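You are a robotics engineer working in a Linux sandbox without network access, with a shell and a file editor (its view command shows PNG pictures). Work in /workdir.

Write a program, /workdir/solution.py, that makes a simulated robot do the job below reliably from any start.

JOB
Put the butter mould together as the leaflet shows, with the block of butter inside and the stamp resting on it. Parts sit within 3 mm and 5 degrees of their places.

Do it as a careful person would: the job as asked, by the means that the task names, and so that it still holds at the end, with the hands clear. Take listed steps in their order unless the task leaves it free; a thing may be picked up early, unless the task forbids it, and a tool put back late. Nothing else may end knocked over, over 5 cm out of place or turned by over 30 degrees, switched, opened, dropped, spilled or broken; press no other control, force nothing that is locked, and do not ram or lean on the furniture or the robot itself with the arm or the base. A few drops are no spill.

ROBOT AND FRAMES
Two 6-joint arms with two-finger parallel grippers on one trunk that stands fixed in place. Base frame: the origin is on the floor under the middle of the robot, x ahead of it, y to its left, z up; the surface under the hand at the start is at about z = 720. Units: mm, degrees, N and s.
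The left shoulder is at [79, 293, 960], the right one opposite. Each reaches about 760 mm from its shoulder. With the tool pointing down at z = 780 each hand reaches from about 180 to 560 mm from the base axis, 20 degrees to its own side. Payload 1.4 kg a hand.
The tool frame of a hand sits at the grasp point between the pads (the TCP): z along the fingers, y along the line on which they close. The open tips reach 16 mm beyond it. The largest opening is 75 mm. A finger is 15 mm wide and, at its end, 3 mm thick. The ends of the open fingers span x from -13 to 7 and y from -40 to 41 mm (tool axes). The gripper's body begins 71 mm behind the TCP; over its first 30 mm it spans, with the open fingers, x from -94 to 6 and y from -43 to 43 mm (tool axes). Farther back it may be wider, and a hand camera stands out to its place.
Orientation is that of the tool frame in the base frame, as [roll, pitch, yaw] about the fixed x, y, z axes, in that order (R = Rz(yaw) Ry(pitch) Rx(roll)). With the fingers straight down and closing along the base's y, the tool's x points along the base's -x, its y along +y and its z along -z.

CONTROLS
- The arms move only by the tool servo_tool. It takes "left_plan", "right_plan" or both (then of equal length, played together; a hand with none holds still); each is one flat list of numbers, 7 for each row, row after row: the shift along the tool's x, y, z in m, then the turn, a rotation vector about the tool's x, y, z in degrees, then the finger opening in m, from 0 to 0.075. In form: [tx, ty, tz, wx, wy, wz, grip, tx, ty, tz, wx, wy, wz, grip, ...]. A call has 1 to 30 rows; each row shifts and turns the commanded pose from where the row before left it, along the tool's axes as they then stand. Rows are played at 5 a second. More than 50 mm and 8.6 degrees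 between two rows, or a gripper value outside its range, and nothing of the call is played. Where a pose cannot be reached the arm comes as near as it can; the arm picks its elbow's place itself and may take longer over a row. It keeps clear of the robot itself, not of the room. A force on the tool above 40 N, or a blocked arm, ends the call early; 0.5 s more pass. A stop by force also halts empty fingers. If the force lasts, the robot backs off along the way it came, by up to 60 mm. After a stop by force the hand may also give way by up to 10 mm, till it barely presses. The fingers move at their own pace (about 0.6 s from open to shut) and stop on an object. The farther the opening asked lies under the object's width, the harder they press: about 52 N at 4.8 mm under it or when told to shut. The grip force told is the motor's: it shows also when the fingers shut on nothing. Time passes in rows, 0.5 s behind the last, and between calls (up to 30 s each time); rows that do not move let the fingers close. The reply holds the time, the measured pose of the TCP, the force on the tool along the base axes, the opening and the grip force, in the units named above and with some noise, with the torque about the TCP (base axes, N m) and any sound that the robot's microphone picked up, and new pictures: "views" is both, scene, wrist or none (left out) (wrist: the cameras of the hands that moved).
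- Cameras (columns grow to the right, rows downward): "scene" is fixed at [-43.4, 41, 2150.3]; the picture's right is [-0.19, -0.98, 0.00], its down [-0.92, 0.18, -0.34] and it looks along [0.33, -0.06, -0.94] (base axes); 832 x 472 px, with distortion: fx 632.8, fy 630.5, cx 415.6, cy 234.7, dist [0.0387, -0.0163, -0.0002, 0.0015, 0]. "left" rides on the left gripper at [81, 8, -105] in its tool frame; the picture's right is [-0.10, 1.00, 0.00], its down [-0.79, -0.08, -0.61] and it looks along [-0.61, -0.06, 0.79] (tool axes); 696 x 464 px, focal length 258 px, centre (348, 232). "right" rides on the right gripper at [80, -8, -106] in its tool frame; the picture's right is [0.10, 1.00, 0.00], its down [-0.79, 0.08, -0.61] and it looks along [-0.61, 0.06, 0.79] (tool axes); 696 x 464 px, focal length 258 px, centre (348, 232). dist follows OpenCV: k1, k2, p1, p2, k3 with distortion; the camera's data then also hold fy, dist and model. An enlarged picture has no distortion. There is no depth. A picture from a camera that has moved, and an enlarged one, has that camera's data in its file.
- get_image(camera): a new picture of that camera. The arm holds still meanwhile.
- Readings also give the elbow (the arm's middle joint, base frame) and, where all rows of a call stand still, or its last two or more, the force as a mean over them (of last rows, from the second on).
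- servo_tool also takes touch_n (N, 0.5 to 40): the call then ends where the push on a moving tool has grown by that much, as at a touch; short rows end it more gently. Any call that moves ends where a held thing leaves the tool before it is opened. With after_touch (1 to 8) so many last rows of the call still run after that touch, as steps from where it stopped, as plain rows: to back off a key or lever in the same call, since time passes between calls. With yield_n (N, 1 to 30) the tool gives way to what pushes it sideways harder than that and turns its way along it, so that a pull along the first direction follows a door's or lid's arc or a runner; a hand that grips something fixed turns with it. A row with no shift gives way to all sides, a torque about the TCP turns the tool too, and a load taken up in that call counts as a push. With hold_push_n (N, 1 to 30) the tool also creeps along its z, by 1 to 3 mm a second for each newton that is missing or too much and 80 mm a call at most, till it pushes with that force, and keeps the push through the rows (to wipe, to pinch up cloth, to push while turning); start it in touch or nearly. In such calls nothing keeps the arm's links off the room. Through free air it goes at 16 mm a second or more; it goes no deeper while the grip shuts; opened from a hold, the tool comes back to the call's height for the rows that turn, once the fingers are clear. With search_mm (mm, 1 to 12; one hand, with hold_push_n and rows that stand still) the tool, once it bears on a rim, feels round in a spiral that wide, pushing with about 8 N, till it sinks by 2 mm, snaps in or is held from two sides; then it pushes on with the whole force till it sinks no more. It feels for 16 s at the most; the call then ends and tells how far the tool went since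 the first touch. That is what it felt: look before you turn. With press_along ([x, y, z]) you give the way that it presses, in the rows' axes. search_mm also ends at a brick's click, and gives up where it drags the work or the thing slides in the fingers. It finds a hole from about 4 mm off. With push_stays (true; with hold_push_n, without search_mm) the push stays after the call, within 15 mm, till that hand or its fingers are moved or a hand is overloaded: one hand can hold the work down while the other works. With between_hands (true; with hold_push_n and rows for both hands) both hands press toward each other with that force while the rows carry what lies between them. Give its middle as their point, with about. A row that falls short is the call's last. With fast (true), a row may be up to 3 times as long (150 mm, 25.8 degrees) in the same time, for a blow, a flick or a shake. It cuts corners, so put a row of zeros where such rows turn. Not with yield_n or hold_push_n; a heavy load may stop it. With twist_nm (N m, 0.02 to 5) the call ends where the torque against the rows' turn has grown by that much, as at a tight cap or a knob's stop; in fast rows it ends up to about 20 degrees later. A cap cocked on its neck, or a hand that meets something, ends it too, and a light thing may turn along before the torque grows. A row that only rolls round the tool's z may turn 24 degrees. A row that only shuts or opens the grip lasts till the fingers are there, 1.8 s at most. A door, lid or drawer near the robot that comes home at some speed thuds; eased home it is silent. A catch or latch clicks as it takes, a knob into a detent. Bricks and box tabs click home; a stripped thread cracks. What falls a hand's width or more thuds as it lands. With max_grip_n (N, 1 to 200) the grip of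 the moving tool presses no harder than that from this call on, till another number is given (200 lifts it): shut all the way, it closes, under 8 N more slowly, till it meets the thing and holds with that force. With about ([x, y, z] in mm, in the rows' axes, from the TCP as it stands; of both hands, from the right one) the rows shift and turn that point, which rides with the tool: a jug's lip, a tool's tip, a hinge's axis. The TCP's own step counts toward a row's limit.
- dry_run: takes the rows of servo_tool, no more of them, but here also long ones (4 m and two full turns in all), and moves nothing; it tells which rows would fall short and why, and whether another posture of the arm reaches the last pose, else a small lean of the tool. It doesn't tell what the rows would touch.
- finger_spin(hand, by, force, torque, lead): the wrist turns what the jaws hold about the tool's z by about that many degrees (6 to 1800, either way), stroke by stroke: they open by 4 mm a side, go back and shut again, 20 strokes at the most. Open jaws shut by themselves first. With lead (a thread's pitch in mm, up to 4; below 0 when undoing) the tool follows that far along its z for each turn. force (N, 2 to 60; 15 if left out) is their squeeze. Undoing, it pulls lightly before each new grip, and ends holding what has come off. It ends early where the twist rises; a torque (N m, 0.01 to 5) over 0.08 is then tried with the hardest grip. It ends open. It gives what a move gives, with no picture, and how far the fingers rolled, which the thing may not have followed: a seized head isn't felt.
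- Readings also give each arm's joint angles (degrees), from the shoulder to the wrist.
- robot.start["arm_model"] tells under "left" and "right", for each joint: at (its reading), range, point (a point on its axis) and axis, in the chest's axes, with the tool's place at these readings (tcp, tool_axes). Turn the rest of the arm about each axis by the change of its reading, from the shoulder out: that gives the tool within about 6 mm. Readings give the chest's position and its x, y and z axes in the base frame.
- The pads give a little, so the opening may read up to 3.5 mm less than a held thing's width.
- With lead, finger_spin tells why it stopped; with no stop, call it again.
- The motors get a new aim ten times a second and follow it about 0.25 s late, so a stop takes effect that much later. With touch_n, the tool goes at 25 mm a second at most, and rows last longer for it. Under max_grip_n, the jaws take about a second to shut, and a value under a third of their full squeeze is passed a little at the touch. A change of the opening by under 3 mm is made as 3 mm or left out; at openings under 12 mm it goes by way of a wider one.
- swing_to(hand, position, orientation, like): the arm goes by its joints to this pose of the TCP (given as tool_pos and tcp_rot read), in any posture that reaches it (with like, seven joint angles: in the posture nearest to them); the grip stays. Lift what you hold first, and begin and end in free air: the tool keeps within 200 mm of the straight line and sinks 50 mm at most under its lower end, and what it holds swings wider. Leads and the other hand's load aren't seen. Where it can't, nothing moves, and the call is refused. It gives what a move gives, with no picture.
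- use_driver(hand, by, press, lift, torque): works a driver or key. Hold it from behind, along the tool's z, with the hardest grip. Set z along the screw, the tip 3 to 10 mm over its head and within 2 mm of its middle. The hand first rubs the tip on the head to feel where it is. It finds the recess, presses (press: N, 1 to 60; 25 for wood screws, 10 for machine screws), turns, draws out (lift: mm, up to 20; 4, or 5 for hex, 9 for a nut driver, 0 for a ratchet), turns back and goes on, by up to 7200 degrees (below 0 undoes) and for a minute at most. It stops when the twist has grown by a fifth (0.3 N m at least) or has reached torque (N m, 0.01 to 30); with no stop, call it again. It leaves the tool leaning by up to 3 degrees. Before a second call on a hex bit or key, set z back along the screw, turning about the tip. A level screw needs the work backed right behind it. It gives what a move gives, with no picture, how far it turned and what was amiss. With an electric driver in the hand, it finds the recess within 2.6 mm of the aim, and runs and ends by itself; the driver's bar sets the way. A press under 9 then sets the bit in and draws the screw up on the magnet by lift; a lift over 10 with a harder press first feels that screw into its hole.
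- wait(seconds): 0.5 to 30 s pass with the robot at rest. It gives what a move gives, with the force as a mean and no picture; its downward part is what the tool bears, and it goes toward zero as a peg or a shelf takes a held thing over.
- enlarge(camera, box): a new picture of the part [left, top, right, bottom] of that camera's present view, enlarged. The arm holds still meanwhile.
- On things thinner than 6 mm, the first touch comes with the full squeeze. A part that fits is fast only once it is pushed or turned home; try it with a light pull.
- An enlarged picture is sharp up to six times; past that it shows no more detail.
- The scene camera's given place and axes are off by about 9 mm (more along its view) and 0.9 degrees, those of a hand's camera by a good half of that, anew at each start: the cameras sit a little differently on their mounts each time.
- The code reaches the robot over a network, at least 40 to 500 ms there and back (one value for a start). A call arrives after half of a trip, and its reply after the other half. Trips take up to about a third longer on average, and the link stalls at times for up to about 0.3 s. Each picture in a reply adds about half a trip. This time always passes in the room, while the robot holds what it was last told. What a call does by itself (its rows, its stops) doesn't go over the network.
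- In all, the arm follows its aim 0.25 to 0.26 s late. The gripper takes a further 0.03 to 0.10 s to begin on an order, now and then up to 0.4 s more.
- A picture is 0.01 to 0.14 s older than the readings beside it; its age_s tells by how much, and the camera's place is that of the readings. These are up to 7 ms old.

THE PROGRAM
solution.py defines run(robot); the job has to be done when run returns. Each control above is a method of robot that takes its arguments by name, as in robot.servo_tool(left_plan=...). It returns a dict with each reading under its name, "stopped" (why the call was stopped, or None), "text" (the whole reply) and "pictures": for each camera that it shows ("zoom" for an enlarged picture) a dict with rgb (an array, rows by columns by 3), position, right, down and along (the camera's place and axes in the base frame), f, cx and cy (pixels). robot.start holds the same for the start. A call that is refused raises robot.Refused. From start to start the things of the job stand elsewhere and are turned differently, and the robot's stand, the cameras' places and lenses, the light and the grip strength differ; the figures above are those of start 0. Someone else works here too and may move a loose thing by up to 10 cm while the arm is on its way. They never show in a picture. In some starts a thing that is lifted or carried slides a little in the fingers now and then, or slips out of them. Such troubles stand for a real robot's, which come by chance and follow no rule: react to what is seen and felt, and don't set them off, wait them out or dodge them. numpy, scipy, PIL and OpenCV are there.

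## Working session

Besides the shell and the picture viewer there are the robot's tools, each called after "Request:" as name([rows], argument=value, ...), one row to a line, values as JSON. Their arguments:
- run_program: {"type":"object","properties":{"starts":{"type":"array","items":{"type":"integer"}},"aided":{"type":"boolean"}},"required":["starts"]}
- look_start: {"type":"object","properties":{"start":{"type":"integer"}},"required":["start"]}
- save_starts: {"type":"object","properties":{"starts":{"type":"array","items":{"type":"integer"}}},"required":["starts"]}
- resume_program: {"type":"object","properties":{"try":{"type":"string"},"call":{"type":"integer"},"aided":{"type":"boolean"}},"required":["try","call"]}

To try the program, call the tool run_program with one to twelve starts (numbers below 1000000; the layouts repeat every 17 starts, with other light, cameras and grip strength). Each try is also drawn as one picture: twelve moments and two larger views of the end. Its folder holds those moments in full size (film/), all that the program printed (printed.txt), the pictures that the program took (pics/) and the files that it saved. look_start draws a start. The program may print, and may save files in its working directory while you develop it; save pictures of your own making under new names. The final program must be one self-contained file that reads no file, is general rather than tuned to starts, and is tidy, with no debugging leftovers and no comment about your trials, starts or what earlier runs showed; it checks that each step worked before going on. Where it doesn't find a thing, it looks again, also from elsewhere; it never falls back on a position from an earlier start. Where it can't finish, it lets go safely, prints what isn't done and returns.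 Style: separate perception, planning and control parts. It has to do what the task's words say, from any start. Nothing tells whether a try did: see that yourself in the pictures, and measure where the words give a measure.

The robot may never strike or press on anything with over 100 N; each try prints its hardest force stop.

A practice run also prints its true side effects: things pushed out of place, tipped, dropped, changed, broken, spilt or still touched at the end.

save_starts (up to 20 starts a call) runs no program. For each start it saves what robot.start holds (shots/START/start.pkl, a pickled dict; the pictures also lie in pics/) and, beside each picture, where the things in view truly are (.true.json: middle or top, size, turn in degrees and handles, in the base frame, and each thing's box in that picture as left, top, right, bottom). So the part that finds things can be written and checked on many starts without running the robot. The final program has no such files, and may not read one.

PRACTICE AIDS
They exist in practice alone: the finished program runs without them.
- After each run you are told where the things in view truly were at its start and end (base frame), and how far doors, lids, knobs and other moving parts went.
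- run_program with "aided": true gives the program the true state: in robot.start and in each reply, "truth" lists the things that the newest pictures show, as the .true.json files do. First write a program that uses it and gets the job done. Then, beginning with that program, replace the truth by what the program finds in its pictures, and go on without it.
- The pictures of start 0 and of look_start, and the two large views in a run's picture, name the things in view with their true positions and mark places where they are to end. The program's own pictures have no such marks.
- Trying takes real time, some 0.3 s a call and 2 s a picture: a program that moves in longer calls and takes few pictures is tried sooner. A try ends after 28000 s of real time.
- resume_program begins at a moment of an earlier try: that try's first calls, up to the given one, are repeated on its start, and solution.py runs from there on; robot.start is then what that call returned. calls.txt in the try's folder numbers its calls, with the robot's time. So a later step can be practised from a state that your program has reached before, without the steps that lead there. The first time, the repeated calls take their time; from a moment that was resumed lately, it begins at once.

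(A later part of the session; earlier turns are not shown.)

```bash
cd /workdir; wc -l src/*.py; cat src/70_arm.py src/80_skills.py
```

```text
    10 src/00_head.py
   105 src/10_geometry.py
    78 src/20_shape.py
    57 src/22_linkage.py
    46 src/24_hand.py
    25 src/25_room.py
   195 src/26_parts.py
   275 src/30_fit.py
   178 src/35_detect.py
   429 src/40_world.py
    61 src/60_routes.py
   280 src/62_plan.py
   128 src/70_arm.py
   289 src/80_skills.py
   109 src/90_job.py
  2265 total
# ----------------------------------------------------------------------------
# Control
# ----------------------------------------------------------------------------

class Drag:
    """How far an arm's joints rest from their aims: each droops, and trails by its friction. Both are learnt."""

    USUAL_FRICTION = np.array([0.32, 1.55, 0.9, 0.8, 0.7, 0.7])
    SCATTER = np.array([0.08, 0.15, 0.25, 0.3, 0.12, 0.12])
    SAG = np.array([0.1, 0.25, 0.3, 0.7, 0.7, 0.4])

    def __init__(self):
        self.state = np.c_[np.zeros(6), self.USUAL_FRICTION]
        self.covariance = np.c_[self.SAG, 0.25 * self.USUAL_FRICTION][:, None] ** 2 * np.eye(2)

    @staticmethod
    def _terms(joints, direction):
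        """What droop and friction count for; the shoulder's friction grows as the arm leans out."""
        load = np.array([1, 0.75 + 0.65 * math.sin(math.radians(joints[1])), 1, 1, 1, 1])
        return np.c_[np.ones(6), direction * load]

    def aim(self, joints, direction=0):
        """The aims that bring the joints to some angles, if they get there moving in these directions."""
        return joints + (self.state * self._terms(joints, direction)).sum(axis=1)

    def doubt(self, amount):
        """Allows for a change of posture or load."""
        self.covariance += (amount * np.c_[self.SAG, 0.1 * self.USUAL_FRICTION])[:, None] ** 2 * np.eye(2)

    def learn(self, joints, direction, aim, roughness):
        """Takes in where the joints came to rest for some aims; direction 0 tells nothing."""
        terms = self._terms(joints, direction) * (direction != 0)[:, None]
        shared = (self.covariance @ terms[..., None])[..., 0]
        gain = shared / ((terms * shared).sum(axis=1) + (roughness * self.SCATTER) ** 2)[:, None]
        self.state = self.state + gain * np.clip(aim - self.aim(joints, direction), -2, 2)[:, None]
        self.covariance = self.covariance - gain[..., None] * shared[:, None]


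class Arm:
    """Drives one arm by its joints, leading each by as much as it drags."""

    LEAST_STEP = np.array([0.06, 0.12, 0.15, 0.15, 0.12, 0.15])

    def __init__(self, robot, side):
        self.robot, self.side, self.linkage, self.drag = robot, side, Linkage(side), Drag()
        self.read(robot.start)
        self.aim, self.direction, self.adrift, self.opening = self.joints.copy(), np.zeros(6), True, FULL_OPENING

    def read(self, reply):
        """Takes the readings of a reply; the tool's pose sharpens the rounded joint angles."""
        joints = np.delete(reply[f"{self.side}_joint angles"], 2)
        rotation = Rotation.from_euler("xyz", reply[f"{self.side}_tcp_rot"], degrees=True).as_matrix()
        miss = to_twist(inverse(self.linkage.forward(joints)) @ pose(rotation, reply[f"{self.side}_tool_pos"]))
        weights = np.array([0.3, 0.3, 0.3, 1, 1, 1])
        system = np.vstack([self.linkage.jacobian(joints) * weights[:, None], np.eye(6)])
        self.joints = joints + np.linalg.lstsq(system, np.r_[miss * weights, np.zeros(6)], rcond=None)[0]
        self.width, self.reply = reply[f"{self.side}_grip_width"], reply

    def _steps(self, start, end, speed):
        """Aims from `start` to `end`, a row apart."""
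        count = 1
        while True:
            aims = np.linspace(start, end, count + 1)
            tools = self.linkage.forward(aims)
            longest = max(np.linalg.norm(np.diff(tools[:, :3, 3], axis=0), axis=1).max() / speed,
                          np.abs(end - start).max() / count / max(0.2 * speed, 1.0),
                          np.linalg.norm(to_twist(inverse(tools[0]) @ tools[1])[3:]) / 7.5)
            if longest <= 1:
                return list(aims[1:])
            count = max(count + 1, math.ceil(count * longest))

    def _play(self, aims, **options):
        """Sends the aims as rows; tells whether all of them were played."""
        for first in range(0, len(aims), 30):
            batch = aims[first:first + 30]
            tools = self.linkage.forward([self.aim] + batch)
            rows = [np.r_[to_twist(step) * (1e-3, 1e-3, 1e-3, 1, 1, 1), self.opening * 1e-3]
                    for step in inverse(tools[:-1]) @ tools[1:]]
            self.read(self.robot.servo_tool(**{f"{self.side}_plan": np.ravel(rows).tolist()}, **options))
            self.aim = batch[-1]
            if self.reply["stopped"] or any("out of reach" in key for key in self.reply):
                self.aim, self.direction, self.adrift = self.drag.aim(self.joints), np.zeros(6), True
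                self.drag.doubt(3)
                return False
        return True

    def follow(self, path, speed=30.0, free=True):
        """Moves through joint targets at `speed` mm a row. A move through free air teaches how the joints drag."""
        aims, here, moved, direction = [self.aim], self.joints, np.zeros(6), self.direction
        for target in np.clip(path, self.linkage.LOW + 1, self.linkage.HIGH - 1.5):
            moving = np.abs(target - here) > self.LEAST_STEP
            moved = np.where(moving, np.where(moved * (target - here) > 0, moved, 0) + target - here, moved)
            turning, direction = moving & (np.sign(moved) != direction), np.where(moving, np.sign(moved), direction)
            if turning.any():
                aims += self._steps(aims[-1], np.where(turning, self.drag.aim(here, 0.7 * direction), aims[-1]), 45)
            still = np.clip(aims[-1], self.drag.aim(here, -1), self.drag.aim(here, 1))
            aims += self._steps(aims[-1], np.where(moving, self.drag.aim(target, direction), still), speed)
            here = np.where(moving, target, here)
        self.drag.doubt(0.08 + 0.02 * np.abs(here - self.joints).max())
        start, self.direction, done = self.joints, direction, self._play(aims[1:] + aims[-1:])
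        if done and free:
            stirred, short = direction * (self.joints - start) > 0.05, direction * (here - self.joints) > 0
            telling = (np.abs(moved) > 2 * self.LEAST_STEP) & (stirred | short)
            self.drag.learn(self.joints, direction * telling, self.aim, 1 + (speed / 15) ** 2)
        return done

    def relax(self):
        """Stops pushing against whatever the tool bears on."""
        self.direction = np.zeros(6)
        return self._play(self._steps(self.aim, self.drag.aim(self.joints), 6))

    def anchor(self):
        """Sends the aim as an absolute pose; at the start and after a stop the robot's own may differ from it."""
        tool = self.linkage.forward(self.aim)
        angles = Rotation.from_matrix(tool[:3, :3]).as_euler("xyz", degrees=True)
        self.read(self.robot.swing_to(hand=self.side, position=tool[:3, 3].tolist(), orientation=angles.tolist(),
                                      like=np.insert(self.aim, 2, 0).tolist()))
        self.adrift, self.direction, self.drag = False, np.zeros(6), Drag()

    def grip(self, opening, force):
        """Sets the fingers, and waits until they have come to rest."""
        self.opening = opening
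        self.drag.doubt(0.7)
        for _ in range(4):
            before = self.width
            self._play([self.aim] * 3, max_grip_n=force)
            if abs(self.width - opening) < 1.5 or abs(self.width - before) < 1.0:
                return
class Mishap(Exception):
    """A step did not go as planned."""


class Surprise(Mishap):
    """A step was given up because things are not as its plan took them to be."""


class Skills:
    """What the hands can do, each step with its check."""

    ATTEMPTS = 5        # to get a part into its seat with one hold
    STRONG = 200.0      # no limit on the grip

    def __init__(self, robot):
        self.arms = {side: Arm(robot, side) for side in ("left", "right")}
        self.world = World(robot, self.arms)
        self.router, self.planner, self.held_width = Router(self.world), Planner(self.world), 0.0

    # Moving

    def _follow(self, side, path, speed=30.0, free=True):
        arm, hand = self.arms[side], self.world.hands[side]
        done = arm.follow(np.array(path) - hand.link.value, speed, free)
        self.world.follow_arm(arm, not free)
        for load in self.world.borne_by(hand):
            if hand.width < 0.6 * self.held_width:
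                self.world.lose(load)
                raise Mishap(f"the {load.name} left the fingers")
        if not done:
            raise Mishap(f"the {side} arm was stopped: {arm.reply['stopped'] or 'out of reach'}")

    def travel(self, side, goal):
        path = self.router.route(side, goal)
        if path is None:
            raise Mishap(f"the {side} arm has no free way")
        self._follow(side, path)

    def _travel_to(self, side, tool):
        self.travel(side, self.router.within_reach(side, tool))

    def park(self, side):
        arm = self.arms[side]
        if np.abs(self.world.hands[side].joints - POST).max() > 8:
            self.travel(side, POST)
        if arm.adrift:
            arm.anchor()
            self.world.follow_arm(arm, False)

    def _glide(self, side, tools, speed=8.0, free=False):
        """Moves the tool on straight lines through some poses."""
        tools, dense = [self.world.hands[side].pose] + list(tools), []
        for start, end in zip(tools, tools[1:]):
            count = 1 + int(np.linalg.norm(end[:3, 3] - start[:3, 3]) / 25)
            dense += [between(start, end, (step + 1) / count) for step in range(count)]
        self._follow(side, self.router.within_reach(side, np.array(dense)), speed, free)

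    def _settle(self, side, tool, point, tolerance, free=True):
        """Comes down to a pose from just above, again until a point on the tool is within tolerance."""
        hand, bias = self.world.hands[side], np.zeros(3)
        wanted = apply(hand.linkage.forward(self.router.within_reach(side, tool)), point)
        for again in range(5):
            path = self.router.within_reach(side, shift(*-bias) @ shift(z=(10, 0)) @ tool)
            if again:
                self._follow(side, path[:1], 5)
            self._follow(side, path, 5, free)
            miss = (apply(hand.pose, point) - wanted) * (1, 1, 0.6 * free)
            if np.linalg.norm(miss) < tolerance:
                return
            bias += 0.0 if free else 0.5 * miss

    def _grip(self, side, opening, force=STRONG):
        self.arms[side].grip(float(opening), force)
        self.world.follow_arm(self.arms[side], False)

    def _open(self, hand, opening, force):
        """Opens the fingers. Where they spread against something, they come off it and go a little higher."""
        for _ in range(3):
            self._grip(hand.name, opening)
            if hand.width > opening - 2:
                return
            self._grip(hand.name, max(hand.width - 3, 0), force)
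            self._glide(hand.name, [shift(z=4) @ hand.pose], 5)

    def rise(self, side):
        """Takes a hand, with whatever it holds, straight up from the work."""
        hand = self.world.hands[side]
        if not self.world.borne_by(hand) and hand.width < 6:
            self._grip(side, 10)
        if hand.pose[2, 3] < TABLE + 160:
            self._glide(side, [shift(z=TABLE + 170 - hand.pose[2, 3]) @ hand.pose])

    # Looking

    def _see(self, side, thing):
        """Brings the belief about a thing up to date; a thing that is not found near its place is lost."""
        world, support = self.world, None
        for camera, factor in ((side, 0), (side, 12), (other(side), 5)):
            world.loosen(thing.root, factor)
            support = world.look(camera, world.family(thing))[thing] or 0
            if support > (world.GOOD_FIT if factor else world.SURE_FIT):
                return
        if not isinstance(thing.parent, Hand):
            world.lose(thing)
        raise Surprise(f"the {thing.name} is not where it was")

    def _see_mould(self, side, part, seat):
        """Looks at a part and the mould with both hands' cameras; gives the part's supports."""
        world, base = self.world, self.world.base
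        things = list(dict.fromkeys(world.family(base) + [part]))
        focus = np.vstack([part.corners, apply(base.pose @ seat, part.shape.corners)])
        looks = [world.look(other(side), things, np.vstack([focus, base.corners])), world.look(side, things, focus)]
        if max(look[base] or 0 for look in looks) < world.GOOD_FIT:
            self._see(side, base)
        return [look[part] for look in looks if look[part] is not None]

    def _see_held(self, side, part, seat, doubt):
        """Looks at a held part and the mould, both of which may have shifted."""
        self.world.loosen(part, doubt)
        self.world.jostle(self.world.base, doubt)
        if max(self._see_mould(side, part, seat), default=0) < self.world.SURE_FIT:
            self._see(side, part)

    def inspect(self):
        """Takes the hands away and makes sure that every part that shows is still in its seat."""
        world = self.world
        for side in world.hands:
            self.park(side)
        world.jostle(world.base, 2)
        self._see("left", world.base)
        looks = [world.look(camera, world.family(world.base)) for camera in world.cameras]
        for part in world.borne_by(world.base):
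            if max((look[part] for look in looks if look[part] is not None), default=1) < world.GOOD_FIT:
                world.lose(part)
                raise Mishap(f"the {part.name} is not in its seat")

    # Taking and letting go

    def take(self, carry):
        """Closes a hand on a thing; a part is then lifted clear."""
        world, thing, side = self.world, carry.thing, carry.side
        hand, planned = world.hands[side], thing.pose

        def tool(share=0.0):
            return hover(thing.pose @ carry.taken, share)

        def see():
            self._see(side, thing)
            if (offset(thing.pose, planned) > (30, 15)).any():
                raise Surprise(f"the {thing.name} lies otherwise than thought")

        self.park(other(side))
        self._grip(side, min(carry.width + thing.kind.play, FULL_OPENING))
        self._travel_to(side, tool(1))
        world.jostle(thing, 3)
        see()
        self._glide(side, [tool(0.5)], 12, free=True)
        see()
        for tolerance in (3.5, 4.5, 6):
            self._settle(side, tool(0.38), PAD, min(2.0, 0.3 * (hand.width - carry.width)))
            self._glide(side, [tool()], 6)
            see()
            found = to_twist(inverse(tool()) @ hand.pose)
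            if math.hypot(0.7 * found[0], found[2]) < tolerance:
                break
            self._glide(side, [tool(0.38)], 6)
        else:
            raise Mishap(f"the fingers did not get round the {thing.name}")
        self._grip(side, 0, thing.kind.force)
        if abs(hand.width - carry.width + 1) > 4:
            self._grip(side, min(carry.width + thing.kind.play, FULL_OPENING))
            raise Mishap(f"the fingers did not close on the {thing.name}")
        self.held_width, bearers = hand.width, {one.root for one in world.touching(thing)}
        world.put(thing, hand, inverse(carry.held @ from_twist(found * (1, 0, 1, 0, 1, 0))), thing.kind.hold, 2)
        if thing.kind.fit:
            self._glide(side, [shift(z=self.planner.lift(thing)) @ hand.pose], 6)
            for bearer in bearers:
                world.jostle(bearer, 2)
            self._see(side, thing)

    def let_go(self, thing, parent=None):
        """Opens the hand that holds a thing and backs it off. The thing is then borne by `parent`, or by the table."""
        world, hand = self.world, thing.parent
        self.arms[hand.name].relax()
        self._open(hand, release_opening(hand.width + 2), thing.kind.force)
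        if parent:
            world.put(thing, parent, inverse(parent.pose) @ thing.pose, LEANING, 2)
        else:
            world.put(thing, None, lying_pose(thing.kind, thing.pose), LYING, 4)
        self._glide(hand.name, [shift(z=22) @ hand.pose @ shift(z=-25)])

    # Putting down

    def deliver(self, carry):
        """Brings a held thing to its seat or place."""
        if carry.seat is not None:
            return self._insert(carry.thing, carry.side, carry.seat)
        thing, side = carry.thing, carry.side
        if thing.kind.fit:
            self._travel_to(side, shift(z=Planner.LIFT + 10) @ carry.place @ inverse(thing.link.value))
            self.world.loosen(thing, 2)
            self.world.look(side, [thing] + self.world.known_near(thing))
            self._glide(side, shift(z=(8, -5)) @ carry.place @ inverse(thing.link.value), 5)
        else:
            self._glide(side, slide_path(thing.pose, carry.place) @ inverse(thing.link.value))
        self.let_go(thing)
        self._see(side, thing)

    def set_down(self, part):
        """Lowers a part onto whatever is under it, and lets it go."""
        hand, depths = part.parent, np.arange(2, 500, 2)
        balls = np.vstack([placed_balls(part.pose, part.shape.balls), hand_balls(hand.pose, hand.width)])
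        gaps = clearance(placed_balls(shift(z=-depths), balls), [TABLE_SOLID] + self.world.solids([part]))
        self._glide(hand.name, [shift(z=-depths[np.argmax(gaps < 0)]) @ hand.pose])
        self.let_go(part)

    def _tool_for(self, part, place):
        """The tool's pose that brings a held part to a place in the base's frame."""
        return self.world.base.pose @ place @ inverse(part.link.value)

    def _height(self, part, seat, pick=max):
        """How far the corners of a part lie above where they would in a seat: at the most, or at the least."""
        return pick(apply(inverse(seat) @ inverse(self.world.base.pose) @ part.pose, part.shape.corners)[:, 2]
                    - part.shape.corners[:, 2])

    def _insert(self, part, side, seat):
        world, fit = self.world, part.kind.fit
        self.park(other(side))
        self._travel_to(side, self._tool_for(part, shift(z=fit.rim + 32) @ seat))
        for attempt in range(self.ATTEMPTS):
            self._see_held(side, part, seat, 2.5)
            ways = self.planner.entries(part, seat)
            if not ways:
                break
            landing, *steps = ways[attempt % len(ways)][1]
            self._land(part, side, seat, landing)
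            self._feel_along(part, side, seat, steps)
            if self._push_home(part, side, seat):
                self.let_go(part, world.base)
                return self._check_seated(part, side, seat)
            self._glide(side, [shift(z=fit.rim + 22 - self._height(part, seat, min)) @ world.hands[side].pose], 6)
        raise Mishap(f"the {part.name} does not go in as it is held")

    def _land(self, part, side, seat, step):
        """Sets a part's leading corner lightly into the gap that it is to enter."""
        for height in (13, 0, 0, 0):
            self._settle(side, self._tool_for(part, shift(z=height) @ step.place), apply(part.link.value, step.point),
                         2.0 if height else 1.0, free=height > 0)
            self._see_held(side, part, seat, 0.3)
            miss = apply(inverse(self.world.base.pose) @ part.pose, step.point) - apply(step.place, step.point)
            if not height and np.linalg.norm(miss * (1, 1, 0.15)) < 1.5:
                return

    def _feel_along(self, part, side, seat, steps):
        """Takes a part through some steps in which it bears on the mould, and then looks where both have got to."""
        linkage, axes, path = part.parent.linkage, self.world.base.pose[:3, :3], []
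        for step in steps:
            joints = self.router.within_reach(side, self._tool_for(part, step.place))
            path.append(joints + linkage.give(joints, apply(part.link.value, step.point), axes @ step.force))
        self._follow(side, path, 5, free=False)
        self._see_held(side, part, seat, 2.0)

    def _push_home(self, part, side, seat):
        """Lowers a part that has entered the mould, rocking it where it sticks; tells whether it got there."""
        fit, last = part.kind.fit, self.planner.release_height(part, seat)
        height, stalls, stuck = self._height(part, seat), 0, False
        while height > 1.1 * last + 2.5:
            if height > fit.rim - 3.5 or stalls > 2:
                return False
            self._feel_along(part, side, seat, lowering_steps(fit, seat, height, last, stuck))
            before, height = height, self._height(part, seat)
            stuck = height > before - 3
            stalls += stuck
        return True

    def _check_seated(self, part, side, seat):
        """Makes sure that a released part lies in its seat; otherwise notes where it does lie."""
        world, released = self.world, shift(z=-part.kind.fit.drop) @ part.link.value
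        world.jostle(world.base, 1.5)
        world.put_in_seat(part, seat)
        if np.mean(self._see_mould(side, part, seat) or 0) > world.SURE_FIT:
            return
        world.put(part, world.base, released, LEANING, 3)
        seen = max(self._see_mould(side, part, seat), default=0) > world.GOOD_FIT
        if seen and is_seated(part.link.value, seat):
            return world.put_in_seat(part, seat)
        if not seen:
            world.lose(part)
        raise Mishap(f"the {part.name} is not in its seat")
```

```bash
cd /workdir; cat src/26_parts.py src/00_head.py
```

```text
# Each material's colours from full light to deep shade, where the table looks like TABLE_COLOUR, and their scatter.
Material = collections.namedtuple("Material", "shades scatter")
TABLE_COLOUR = (160, 134, 104)
TABLE_TOP = Material(((185, 157, 124), TABLE_COLOUR, (120, 97, 70)), 3.5)
PALE_WOOD = Material(((265, 220, 165), (225, 182, 132), (180, 138, 85), (110, 78, 36)), 6)
RACK_WOOD = Material(((205, 165, 116), (159, 124, 80), (106, 76, 34), (70, 45, 10)), 5)
ORANGE_WOOD = Material(((230, 170, 116), (160, 102, 42), (115, 68, 15), (80, 44, 5)), 7)
DARK_WOOD = Material(((135, 100, 86), (105, 66, 40), (81, 45, 12), (52, 27, 4)), 7)
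RED = Material(((220, 100, 90), (150, 55, 42), (80, 16, 4)), 14)
YELLOW = Material(((278, 258, 180), (235, 215, 130), (200, 180, 80), (150, 124, 44)), 10)
WHITE = Material(((290, 285, 272), (225, 215, 200), (175, 167, 155)), 7)
BROWN_INK = Material(((200, 150, 90), (140, 80, 35), (100, 35, 20)), 14)
MATERIALS = (TABLE_TOP, PALE_WOOD, RACK_WOOD, ORANGE_WOOD, DARK_WOOD, RED, YELLOW, WHITE, BROWN_INK)

Grasps = collections.namedtuple("Grasps", "tools width cost")
PITCHES = range(-60, 61, 10)
ROLL_SHARES = np.array([0, -0.5, 0.5, -1, 1])
ROLL_COSTS = 1.5 * ROLL_SHARES ** 2


def pinches(spots, roll=0.0, rest=np.eye(4)):
    """Tool poses in a part's frame, for spots (x, y, z, yaw, width, cost) where the pads meet it as it lies at `rest`.

    A pitch leans the hand within the pads' plane. Each grasp has a row of rolls, which lean it across; the part follows
    the pads as they shut, so it is always held as by the first of the row.
    """
    rows = np.array([spot + way for spot in spots for way in itertools.product((0, 180), PITCHES)], float)
    x, y, z, yaw, width, cost, flip, pitch = rows.T
    upright, lean = inverse(rest) @ shift(x, y, z) @ turn("z", yaw + flip) @ DOWN, turn("y", pitch) @ shift(*-PAD)
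    return Grasps(upright[:, None] @ turn("x", roll * ROLL_SHARES) @ lean[:, None], width, cost + (pitch / 30) ** 2)


def slanted(grasps):
    """Makes each roll a grasp of its own, for a thing that stays flat on the table under a light grip."""
    return Grasps(grasps.tools.reshape(-1, 1, 4, 4), np.repeat(grasps.width, len(ROLL_SHARES)),
                  np.add.outer(grasps.cost, ROLL_COSTS).ravel())


def joined(*sets):
    return Grasps(*map(np.concatenate, zip(*sets)))


@dataclasses.dataclass(eq=False)
class Fit:
    """How a part goes into the mould. Poses are in the base's frame."""

    seats: tuple                # its places; each lists the poses that are as good as one another
    slack: tuple                # how loosely it sits there (mm, degrees)
    rim: float                  # how far above its seat it first meets the mould
    corner: tuple               # the corner of its underside that goes in first
    entry: tuple                # rows of that corner's offset, the part's pitch, roll and yaw, and the corner's push (N);
                                # offsets and pushes count outward and upward
    press: float = 4.0          # the force that presses it home
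    stride: float = 26.0        # how far it is lowered between two looks
    drop: float = 0.0           # about how far above the seat the fingers have to let go of it


@dataclasses.dataclass(eq=False)
class Kind:
    """A sort of thing. Its frame lies in the middle of its underside, with x along its length."""

    name: str
    shape: Shape
    material: Material
    grasps: Grasps = None
    fit: Fit = None
    rests: tuple = (np.eye(4),)     # the ways in which it can lie on the table
    play: float = 24.0              # how much wider than the part the fingers open to take it
    force: float = 200.0            # the most that they may squeeze it
    soft: bool = False              # whether it gives in the grip
    hold: tuple = (1, 0.3, 1, 0.4, 1, 0.4)      # how loosely it sits between the pads (mm, degrees)
    twins: tuple = ()               # the axes and angles of turns after which it looks almost the same
    reversible: bool = False        # whether it is the same upside down
    marks: tuple = ()               # another material, and the boxes where it shows


def frame_boxes(outer, inner, heights):
    """Four walls round a rectangular opening."""
    return ([box(outer[0], (sign * inner[1] / 2, sign * outer[1] / 2), heights) for sign in (1, -1)]
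            + [box((sign * inner[0] / 2, sign * outer[0] / 2), outer[1], heights) for sign in (1, -1)])


def rack_shape(length, width, spacing, gap):
    rails = [box(length, (centre + sign * gap, centre + sign * (gap + 7)), (0, 24))
             for centre in (spacing, -spacing) for sign in (1, -1)]
    return Shape([box(length, width, (0, RACK_FLOOR))] + rails)


def both_ways(seat):
    return seat, seat @ turn("z", 180)


def on_side(width, height):
    return tuple(shift(0, -sign * height / 2, width / 2) @ turn("x", -sign * 90) for sign in (1, -1))


def on_end(length, height):
    return tuple(shift(-sign * height / 2, 0, length / 2) @ turn("y", sign * 90) for sign in (1, -1))


RACK_FLOOR, SLOT_FLOOR, BASE_TOP = 8.0, 12.0, 22.0

BASE = Kind(
    "base",
    Shape([box(230, 140, (0, SLOT_FLOOR)), box(230, 54, (0, BASE_TOP))] + frame_boxes((230, 140), (161, 80), (0, BASE_TOP))),
    PALE_WOOD,
    pinches([(x, y, 25, 0, width, (x / 50) ** 2 + abs(y) / 30) for x in (-60, -30, 0, 30, 60)
             for y, width in ((0, 54), (55, 30), (-55, 30))]),
    play=9.0)
SIDE_BOARD = Kind(
    "side board",
    Shape([box(131.6, (-1, 6), (0, 70)), box(93, 12, (0, 70))]
          + [box((sign * 57.5, sign * end), 12, (0, height)) for sign in (1, -1) for end, height in ((65.8, 70), (80, 54))]),
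    ORANGE_WOOD,
    joined(pinches([(sign * x, 0, z, 0, 12, (x / 45) ** 2) for x, z in ((20, 55), (36, 55), (55, 55), (68, 44))
                    for sign in (1, -1)] + [(0, 0, 55, 0, 12, 0)], 6),
           *(pinches([(x, 0, z, 0, 70, abs(x) / 80 + (z - 11) / 4) for x in (-48, 0, 48) for z in (11, 16)], 10, rest)
             for rest in on_side(12, 70))),
    Fit(seats=tuple((turn("z", yaw) @ shift(0, 33.5, SLOT_FLOOR),) for yaw in (0, 180)),
        slack=(0.35, 0.35, 0.15, 1.0, 0.1, 0.15), rim=10.0, corner=(80, 6),
        entry=(((-6, -3.5, 6), (4, 11, 0), (0, 0, 0)),
               ((-6, 0, 5.5), (4, 11, 0), (0, 3, -1.2)),
               ((-5, 0, 2), (4, 3, 0), (0, 1.5, -3)),
               ((0, 0, 1), (4, 0, 0), (3.5, 0, -1.5)),
               ((0, 0, 0), (0, 0, 0), (0, 0, -5)))),
    rests=(np.eye(4), *on_side(12, 70), *on_end(160, 54)), twins=(("x", 180), ("y", 180), ("z", 180)))
END_BOARD = Kind(
    "end board",
    Shape([box(64, 10, (0, 60))], spacing=3.0),
    DARK_WOOD,
    joined(pinches([(x, 0, z, 0, 10, (x / 12) ** 2 + (z - 46) / 8) for x in (-8, -4, 0, 4, 8) for z in (46, 53)], 6),
           *(pinches([(0, 0, z, yaw, width, (z - 10) / 4) for yaw, width in ((90, 64), (0, 60)) for z in (10, 15.5)], 10, rest)
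             for rest in on_side(10, 60))),
    Fit(seats=tuple(both_ways(shift(x, 0, BASE_TOP) @ turn("z", 90)) for x in (52, -52)),
        slack=(0.5, 0.5, 0.15, 0.4, 0.2, 0.4), rim=60.0, corner=(32, 5),
        entry=(((-1.3, -3, 56), (8, 12, 0), (0, 0, 0)),
               ((0, 0, 56), (8, 12, 0), (0, 2.5, -1.2)),
               ((0.5, 0, 55), (8, 3, 0), (0, 1.2, -1.5)),
               ((1, 0, 53), (4, 0, 0), (0, 0, -1)),
               ((1, 0, 53), (1, 0, 3), (0, 0, -1)),
               ((1, 0, 53), (1, 0, -3), (0, 0, -1)),
               ((-1, 0, 50), (0, 0, 3), (0, 0, -1)),
               ((0, 0, 48), (0, 0, 0), (0, 0, -1)))),
    rests=(np.eye(4), *on_side(10, 60), *on_end(64, 60)), twins=(("y", 90),), reversible=True)
HOOP = Kind(
    "hoop",
    Shape(frame_boxes((158, 104), (134.5, 80.5), (0, 16))),
    RED,
    pinches([(x, y, z, 90, 11.75, (y / 12) ** 2 + (z - 14) / 4) for x in (73.1, -73.1) for y in (-8, 0, 8) for z in (14, 17)]
            + [(x, y, 14, 0, 11.75, abs(x) / 40) for x in (-40, 0, 40) for y in (46.1, -46.1)], 14),
    Fit(seats=(both_ways(shift(z=SLOT_FLOOR + 54)),), slack=(1.0, 0.7, 0.2, 0.2, 0.2, 0.4), rim=16.0, corner=(67.25, 40.25),
        entry=(((3, 3.5, 11), (2, 5, 0), (0, 0, 0)),
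               ((-1, -0.5, 10), (2, 5, 0), (-2, -2.5, -0.7)),
               ((-1, -0.5, 8), (1, 3, 1.2), (-1, -2, -2)),
               ((-1, -0.5, 8), (1, 3, -1.2), (-1, -2, -2)),
               ((0, 0, 2), (0, 0, 0), (0, 0, -3)))),
    play=18.0, reversible=True)
BUTTER = Kind(
    "butter",
    Shape([box(88, 50, (0, 46))], radius=3.0, spacing=3.0),
    YELLOW,
    joined(pinches([(x, 0, 45, 0, 50, (x / 10) ** 2) for x in (-10, 0, 10)], 8),
           *(pinches([(x, 0, 35, 0, 46, 1) for x in (-10, 0, 10)], 8, rest) for rest in on_side(50, 46)),
           *(pinches([(0, 0, 70, yaw, width, 2) for yaw, width in ((0, 50), (90, 46))], 8, rest) for rest in on_end(88, 46))),
    Fit(seats=(both_ways(shift(z=BASE_TOP)),), slack=(1.8, 1.5, 0.5, 0.5, 0.5, 1.5), rim=60.0, corner=(0, 0),
        entry=(((0, 0, 58), (0, 0, 0), (0, 0, 0)),
               ((0, 0, 51), (0, 0, 0), (0, 0, 0))), press=0.0, stride=12.0, drop=28.0),
    rests=(np.eye(4), *on_side(50, 46), *on_end(88, 46)), play=25.0, force=5.0, soft=True,
    hold=(1.2, 0.3, 1.2, 0.5, 3, 0.5), twins=(("x", 90),), reversible=True)
STAMP = Kind(
    "stamp",
    Shape([box(91, 52, (0, 10))], bulk=[box(24, 24, (10, 58)), box(16, 30, (10, 58)), box(30, 16, (10, 58))], spacing=3.0),
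    PALE_WOOD,
    pinches([(0, 0, 48, yaw, 30, 0) for yaw in range(0, 180, 15)]),
    Fit(seats=(both_ways(shift(z=BASE_TOP + 46)),), slack=(1.0, 1.0, 0.8, 0.6, 0.6, 1.0), rim=14.0, corner=(45.5, 26),
        entry=(((-2, -2, 10), (3, 5, 0), (0, 0, 0)),
               ((1, 1, 9), (3, 5, 0), (1.5, 1.5, -0.5)),
               ((0.5, 0.5, 6), (0, 0, 0), (0.5, 0.5, -0.5)),
               ((0, 0, 1), (0, 0, 0), (0, 0, -0.5))), press=1.5),
    rests=(np.eye(4), *both_ways(shift(0, -20, 27.7) @ turn("x", -105))), play=28.0, hold=(1, 0.3, 1, 0.4, 1, 1),
    marks=(DARK_WOOD, [box(20, 20, (26, 56))]))
LONG_RACK = Kind("long rack", rack_shape(130, 124, 40, 7), RACK_WOOD,
                 slanted(pinches([(x, y, 23.5, 0, 28, (x / 50) ** 2) for x in (-45, -22, 0, 22, 45) for y in (40, -40)], 9)),
                 play=20.0, force=15.0)
SHORT_RACK = Kind("short rack", rack_shape(80, 104, 30, 6), RACK_WOOD,
                  slanted(pinches([(x, y, 23.5, 0, 26, (x / 30) ** 2) for x in (-22, 0, 22) for y in (30, -30)], 9)),
                  play=20.0, force=15.0)
SLAB = Kind("slab", Shape([box(140, 100, (0, 10))]), WHITE)
LEAFLET = Kind("leaflet", Shape([box(420, (0, 2), (0, 305))], bulk=[box(400, (4, 110), (80, 140))], spacing=8.0), WHITE,
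               rests=(turn("x", -30),),
               marks=(BROWN_INK, [box((x - 24, x + 24), (0, 1), (z - 12, z + 12))
                                  for x, z in ((-151, 192), (-51, 202), (50, 78), (152, 66))]))

RACKS = {LONG_RACK: (SIDE_BOARD, 40), SHORT_RACK: (END_BOARD, 30)}
STEPS = (SIDE_BOARD, END_BOARD, HOOP, BUTTER, STAMP)
import collections
import dataclasses
import functools
import itertools
import math

import cv2
import numpy as np
from scipy.spatial import ConvexHull
from scipy.spatial.transform import Rotation
```

```bash
cd /workdir; cat src/90_job.py src/62_plan.py
```

```text
# ----------------------------------------------------------------------------
# The job
# ----------------------------------------------------------------------------

class Job:
    """Works through the leaflet's steps, and starts anew from what it sees when one goes wrong."""

    MOST_CARRIES, MOST_REPEATS = 50, 5

    def __init__(self, robot):
        self.robot, self.skills, self.mishaps = robot, Skills(robot), collections.Counter()
        self.world, self.planner = self.skills.world, self.skills.planner
        self.uncalibrated = [side for side in self.world.hands if not self.world.calibrate(self.world.cameras[side])]
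        self.unsettled, self.tries, self.troubles = True, 0, (Mishap, robot.Refused, np.linalg.LinAlgError)

    def run(self):
        for _ in range(self.MOST_CARRIES):
            try:
                if not self._advance():
                    break
            except self.troubles as mishap:
                print(f"Trouble: {mishap}")
                self.unsettled, stage = True, (str(mishap), len(self.world.loose_parts()))
                self.mishaps[stage] += 1
                if self.mishaps[stage] > self.MOST_REPEATS:
                    break
        self._withdraw()
        self._report()

    def _advance(self):
        """Makes the next carry; tells whether there was one to make."""
        if self.unsettled:
            self._step_back()
        self._locate()
        held = self.world.held()
        self.tries = self.tries + 1 if held else 0
        carry = self.planner.onward(held, may_seat=self.tries < 2) if held else self.planner.next_carry()
        if carry is None:
            self.skills.inspect()
            return False
        if not np.isfinite(carry.cost):
            raise Mishap("no hand has a way to make the next step")
        if not held:
            try:
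                self.skills.take(carry)
            except Mishap as mishap:
                if not isinstance(mishap, Surprise):
                    self.planner.discourage(carry)
                raise
        self.skills.deliver(carry)
        return True

    def _step_back(self):
        """Frees the hands from whatever they were doing; a part stays in the fingers."""
        held = self.world.held()
        if held and not held.kind.fit:
            self.skills.let_go(held)
        for side in self.world.hands:
            self.skills.rise(side)
        for side, arm in self.skills.arms.items():
            if arm.adrift:
                self.skills.park(side)
        self.unsettled = False

    def _missing(self):
        return [thing for thing in self.world.lost() if thing is self.world.base or thing.kind.fit or self.world.borne_by(thing)]

    def _locate(self):
        """Finds what is lost: from the posts, and then from one lookout after another."""
        world, skills = self.world, self.skills
        if not self._missing():
            return
        for side in world.hands:
            skills.park(side)
        self.uncalibrated = [side for side in self.uncalibrated if not world.calibrate(world.whole_view(side))]
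        world.survey()
        for posture, side in itertools.product(LOOKOUTS, world.hands):
            if self._missing():
                skills.park(other(side))
                skills.travel(side, posture)
                world.survey()
        world.note_ground()
        if self._missing():
            raise Mishap(f"the {self._missing()[0].name} is nowhere to be seen")

    def _withdraw(self):
        """Puts down what is still held and takes both hands clear."""
        for last_try in (False, False, True, True):
            try:
                self._step_back()
                held = self.world.held()
                carry = held and self.planner.onward(held, may_seat=False)
                if carry and np.isfinite(carry.cost) and not last_try:
                    self.skills.deliver(carry)
                elif held:
                    self.skills.set_down(held)
                for side in self.world.hands:
                    self.skills.park(side)
                return
            except self.troubles as mishap:
                print(f"Trouble: {mishap}")

    def _report(self):
        undone = [part.name for part in self.world.loose_parts()]
        print("Not in place: " + ", ".join(undone) if undone else "The mould is put together.")


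def run(robot):
    Job(robot).run()
# The ways in which one hand can hold a thing: the tool's pose on it before and after the fingers shut.
Holds = collections.namedtuple("Holds", "taken held width cost")
# A thing's move by one hand to a seat (in the base's frame) or else to a place on the table.
Carry = collections.namedtuple("Carry", "cost thing side taken held width seat place", defaults=[None] * 7)
NO_WAY = Carry(np.inf)
# A held part's pose, one of its points, and the force with which that is to push; pose and force in the base's frame.
Step = collections.namedtuple("Step", "place point force")


def cheapest(carries):
    return min(carries, key=lambda carry: carry.cost, default=NO_WAY)


def penalty(margin, least, ample):
    """Nothing for an ample margin, 4 for the least that will do, and no way below it."""
    return np.where(margin < least, np.inf, 4 * (np.maximum(ample - margin, 0) / (ample - least)) ** 2)


def reach_cost(linkage, tools, rise):
    """How near its limits an arm is at some poses, and `rise` mm above them."""
    return penalty(np.minimum(*(linkage.margin(linkage.inverse(shift(z=z) @ tools)) for z in (0, rise))), 4, 24)


def slide_path(start, end):
    return np.array([between(start, end, fraction) for fraction in np.linspace(0, 1, 7)[1:]])


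def hover(tool, share=1.0):
    """The pose from which a hand comes down to a grasp, or one that is a share of the way there."""
    return shift(z=30 * share) @ tool @ shift(z=-45 * share)


def release_opening(width):
    return np.minimum(width + 9, FULL_OPENING)


@functools.cache
def seat_costs(kind, index):
    """How cramped the hand is in the mould with each grasp: an array for each pose of one seat."""
    fit = kind.fit
    earlier = [(seat[0], step.shape.solid) for step in STEPS[:STEPS.index(kind)] for seat in step.fit.seats]
    others = [(seat[0], kind.shape.solid) for seat in fit.seats if seat is not fit.seats[index]]
    mould = [(np.eye(4), BASE.shape.solid)] + earlier + others
    return [penalty(clearance(hand_balls(shift(z=fit.drop) @ seat @ kind.grasps.tools[:, 0],
                                         release_opening(kind.grasps.width)), mould), 0.5, 5) for seat in fit.seats[index]]


def entry_steps(fit, seat, signs):
    """The steps by which a part goes into a seat with the given corner first."""
    outward, steps = np.r_[signs, 1], []
    corner = outward * np.r_[fit.corner, 0]
    for place, (pitch, roll, yaw), push in fit.entry:
        lean = turn("z", yaw) @ turn("y", signs[0] * pitch) @ turn("x", -signs[1] * roll)
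        steps.append(Step(seat @ shift(*corner + outward * place) @ lean @ shift(*-corner),
                          corner * (pitch > 0), seat[:3, :3] @ (outward * push)))
    return steps


def lowering_steps(fit, seat, height, last, stuck):
    """The steps that take a part from a height over its seat towards the last height; one that is stuck is rocked."""
    goal = max(height - (4 if stuck else fit.stride), last)
    press = fit.press * (1.5 if stuck else 1 if goal == last else 0.3)
    rows = [(min(height + 10, fit.rim - 4), turn("z", angle), 0) for angle in (3.5, -3.5) if stuck]
    rows += [(goal, turn(axis, angle), press) for axis in "xy" for angle in (2, -2) if stuck] + [(goal, np.eye(4), press)]
    return [Step(shift(z=z) @ seat @ rock, np.zeros(3), (0, 0, -force)) for z, rock, force in rows]


class Planner:
    """Chooses what to carry next, how to hold it and where to put it. It moves nothing."""

    LIFT = 26.0                 # how far a thing is lifted straight up
    DETOUR = 9.0                # the cost of an extra carry
    HOPELESS = 30.0             # the cost put on a part that has no way into the mould yet

    def __init__(self, world):
        self.world, self.failed, self.homes = world, [], {}

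    def _obstacles(self, without):
        return [TABLE_SOLID, TRUNK_SOLID] + self.world.solids(without)

    # Holding

    def discourage(self, carry):
        """Makes grasps like one that has failed less likely to be chosen again."""
        self.failed.append(carry)

    def _takes(self, thing, mover=None, place=None, without=()):
        """The holds of each hand on a thing: where it lies, or with `mover` (itself or its rack) put at a place."""
        grasps, moving = thing.kind.grasps, [mover] + self.world.borne_by(mover) if mover else []
        change = place @ inverse(mover.pose) if mover else np.eye(4)
        solids = self._obstacles(moving + list(without)) + [(change @ one.pose, one.shape.solid) for one in moving]
        tools = change @ thing.pose @ grasps.tools
        reach = {side: reach_cost(hand.linkage, tools, self.LIFT) for side, hand in self.world.hands.items()}
        costs = np.add.outer(grasps.cost, ROLL_COSTS[:tools.shape[1]])
        usable = np.nonzero(np.isfinite(np.minimum(*reach.values())))
        openings = np.minimum(grasps.width[usable[0]] + thing.kind.play, FULL_OPENING)
        costs[usable] += penalty(clearance(hand_balls(tools[usable], openings), solids, 6.0), 1, 6)
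        costs[usable] += penalty(clearance(hand_balls(hover(tools[usable]), openings), solids, 24.0), 10, 24)
        takes = {}
        for side in reach:
            total = costs + reach[side]
            for carry in self.failed:
                if carry.thing is thing and carry.side == side:
                    total += 2 * np.exp(-3 * ((grasps.tools - carry.taken)[..., :3, :3] ** 2).sum(axis=(2, 3)))
            taken = grasps.tools[np.arange(len(total)), total.argmin(axis=1)]
            takes[side] = Holds(taken, grasps.tools[:, 0], grasps.width, total.min(axis=1))
        return takes

    def lift(self, part):
        """How far a part has to rise to be clear of whatever it lies in."""
        rises = self.LIFT + np.arange(0, 70, 5)
        balls = placed_balls(shift(z=rises) @ part.pose, part.shape.balls)
        above = clearance(balls, self._obstacles([part]), 6.0)
        return rises[above.argmax()]

    @staticmethod
    def _present_hold(thing):
        hand, tool = thing.parent, inverse(thing.link.value)[None]
        return {hand.name: Holds(tool, tool, np.array([hand.width]), np.zeros(1))}

    def _deliver(self, thing, takes, place, rise, cramped, obstacles, room):
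        """The best of some holds for bringing a thing down to a pose from `rise` mm above it."""
        carries = []
        for side, holds in takes.items():
            steep = (place @ holds.held)[:, 2, 2] < -0.45
            usable = np.flatnonzero(np.isfinite(holds.cost + cramped) & steep)
            costs = (holds.cost + cramped)[usable]
            costs = costs + reach_cost(self.world.hands[side].linkage, place @ holds.held[usable], rise)
            order = np.argsort(costs)[:min(12, np.isfinite(costs).sum())]
            balls = hand_balls(place @ holds.held[usable[order]], release_opening(holds.width[usable[order]]))
            costs = costs[order] + penalty(clearance(balls, obstacles, room[1]), *room)
            carries += [Carry(cost, thing, side, holds.taken[i], holds.held[i], holds.width[i])
                        for cost, i in zip(costs, usable[order])]
        return cheapest(carries)

    # Into the mould

    def _to_mould(self, part, takes, seats, base_place):
        fit = part.kind.fit
        obstacles = self._obstacles([part] + self.world.family(self.world.base))
        return cheapest(self._deliver(part, takes, base_place @ shift(z=fit.drop) @ seat, fit.rim + 6 - fit.drop,
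                                      cramped, obstacles, (6.0, 22.0))._replace(seat=seat)
                        for index in seats for seat, cramped in zip(fit.seats[index], seat_costs(part.kind, index)))

    def _straight_in(self, parts):
        """The best first carry of some like parts into the mould, with a thought for the one that then remains."""
        seats, base, options = self.world.open_seats(parts[0].kind), self.world.base.pose, []
        for first in parts:
            takes = self._takes(first)
            later = [(part, self._takes(part, without=[first])) for part in parts if part is not first]
            for seat in seats:
                carry = self._to_mould(first, takes, [seat], base)
                rest = sum(min(self._to_mould(*pair, set(seats) - {seat}, base).cost, self.HOPELESS) for pair in later)
                options.append((carry.cost + 0.9 * rest, carry))
        return min(options, key=lambda option: option[0])[1]

    def entries(self, part, seat):
        """The ways into a seat for a part as it is held: pairs of a cost and the steps; the best first."""
        hand, fit, grip, ways = part.parent, part.kind.fit, inverse(part.link.value), []
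        for signs in itertools.product((1, -1), repeat=2):
            steps = entry_steps(fit, seat, signs)
            tools = self.world.base.pose @ np.array([step.place for step in steps] + [shift(z=fit.drop) @ seat]) @ grip
            room = clearance(hand_balls(tools, hand.width), self._obstacles([part])).min()
            margin = hand.linkage.margin(hand.linkage.inverse(tools)).min()
            lever = np.linalg.norm((steps[0].point - grip[:3, 3])[:2])
            ways.append((penalty(margin, -3, 20) + penalty(room, -3, 4) + lever / 60, steps))
        return sorted((way for way in ways if np.isfinite(way[0])), key=lambda way: way[0])

    def release_height(self, part, seat):
        """How far above its seat a held part has to be let go, for the fingers to have room to open."""
        heights = part.kind.fit.drop * np.linspace(0.8, 1.4, 25)
        tools = self.world.base.pose @ shift(z=heights) @ seat @ inverse(part.link.value)
        return heights[clearance(hand_balls(tools, release_opening(part.parent.width)), self._obstacles([part]), 2.5).argmax()]

    # Onto the table

    def _free_places(self, thing, places):
        """Those of some places where a thing, with what stands in it, has room on the known part of the table."""
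        members = [(np.eye(4), thing.shape)] + [(one.link.value, one.shape) for one in self.world.borne_by(thing)]
        balls = np.vstack([placed_balls(place, shape.balls) for place, shape in members])
        solids, edges = self.world.solids([thing] + self.world.borne_by(thing)), ConvexHull(self.world.ground[:, :2]).equations
        beyond = apply(places, 0.8 * thing.shape.corners)[..., :2] @ edges[:, :2].T + edges[:, 2]
        places = places[beyond.max(axis=(1, 2)) < 0]
        if thing.kind.fit:
            return places[clearance(placed_balls(places, balls), solids, 25.0) > 20][:500]
        least = min(8, clearance(placed_balls(thing.pose, balls), solids) - 2)
        places = places[clearance(placed_balls(places, balls), solids, 15.0) > least + 4][:400]
        paths = (slide_path(thing.pose, place) for place in places)
        return [path[-1] for path in paths if clearance(placed_balls(path, balls), solids, 10.0).min() > least]

    def _places_round(self, place, spread, count=1500):
        x, y, yaw = self.world.rng.normal(size=(3, count)) * np.c_[list(spread)]
        return shift(place[0, 3] + x, place[1, 3] + y, TABLE) @ turn("z", heading(place) + yaw)

    def _resting_places(self, rests):
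        places = self._places_round(shift(400), (110, 200, 180), 6000)
        return places @ np.array(rests)[self.world.rng.integers(-len(rests), len(rests), len(places)).clip(0)]

    def _to_table(self, thing, takes, places, outlook):
        """The best carry of a thing to one of some places, given the cost of what would follow from each."""
        obstacles, carries, best = self._obstacles([thing] + self.world.borne_by(thing)), [], NO_WAY
        for place in self._free_places(thing, places):
            carry = self._deliver(thing, takes, place, self.LIFT, 0.0, obstacles, (1.0, 8.0))
            effort = offset(place, thing.pose) @ ((1 / 300, 0) if thing.kind.fit else (1 / 50, 1 / 30))
            carries.append(carry._replace(cost=carry.cost + effort, place=place))
        for carry in sorted(carries, key=lambda carry: carry.cost):
            if carry.cost < best.cost:
                best = cheapest([best, carry._replace(cost=carry.cost + outlook(carry.place))])
        return best

    def _slide(self, thing, outlook, home=None):
        places = self._places_round(thing.pose, (65, 65, 25)) if home is None else self._places_round(home, (12, 12, 5), 80)
        return self._to_table(thing, self._takes(thing), places, outlook)

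    # What comes next

    def _base_slide(self):
        """A slide of the empty base to where the hands can work on it much better, if there is one."""
        base, parts = self.world.base, [part for kind in STEPS for part in self.world.all(kind)]
        takes = {part: {side: holds._replace(cost=np.minimum(holds.cost, self.DETOUR + 4 + part.kind.grasps.cost))
                        for side, holds in self._takes(part).items()} for part in parts}

        def outlook(place):
            return sum(min(self.HOPELESS, *(self._to_mould(part, takes[part], [seat], place).cost for part in self.world.all(kind)))
                       for kind in STEPS for seat in range(len(kind.fit.seats)))

        as_it_is = outlook(base.pose)
        slide = self._slide(base, outlook) if as_it_is > 2 * self.DETOUR else NO_WAY
        return slide if slide.cost + self.DETOUR < as_it_is else None

    def _after_moving(self, part, mover, place):
        """What a part's carry into the mould would cost with `mover` put at a place."""
        seats = self.world.open_seats(part.kind)
        return self._to_mould(part, self._takes(part, mover, place), seats, self.world.base.pose).cost

    def _regrasp(self, part, takes, rests):
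        """A carry to a place on the table from which a part can be taken anew."""
        return self._to_table(part, takes, self._resting_places(rests),
                              lambda place: min(self._after_moving(part, part, place), self.HOPELESS))

    def _towards_mould(self, parts):
        """A carry into the mould; where that is hard, a slide of the part's rack or a new start from the table."""
        direct, detours = self._straight_in(parts), []
        if direct.cost < self.DETOUR + 2:
            return direct
        for part in parts:
            detours.append(self._regrasp(part, self._takes(part), part.kind.rests))
            if part.root.kind in RACKS:
                detours.append(self._slide(part.root, functools.partial(self._after_moving, part, part.root)))
        detour = cheapest(detours)
        if direct.cost <= detour.cost + self.DETOUR / 2:
            return direct
        if detour.thing.kind in RACKS:
            self.homes.setdefault(detour.thing, detour.thing.pose)
        return detour

    def _homeward(self):
        """A slide that puts a rack back where it stood, if one is off its place."""
        for rack, home in self.homes.items():
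            if (offset(rack.pose, home) > (30, 18)).any():
                return self._slide(rack, lambda place: offset(place, home) @ (1 / 3, 1 / 2), home)
        return None

    def next_carry(self):
        """The next carry towards the finished job; None when nothing is left to do."""
        parts = self.world.loose_parts()
        if not parts:
            return self._homeward()
        slide = None if self.world.borne_by(self.world.base) else self._base_slide()
        return slide or self._towards_mould([part for part in parts if part.kind is parts[0].kind])

    def onward(self, part, may_seat):
        """Where to take a part that is still in a hand: to a seat if it may and can go there, else to the table."""
        seats = [seat for index in self.world.open_seats(part.kind) for seat in part.kind.fit.seats[index]]
        ways = [Carry(cost, part, part.parent.name, seat=seat) for seat in seats for cost, _ in self.entries(part, seat)]
        if ways and may_seat:
            return cheapest(ways)
        hold = self._present_hold(part)
        askew = self._regrasp(part, hold, [grounded(part.shape, DOWN @ part.link.value)])
        return cheapest([self._regrasp(part, hold, part.kind.rests), askew._replace(cost=askew.cost + 2 * self.HOPELESS)])
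```

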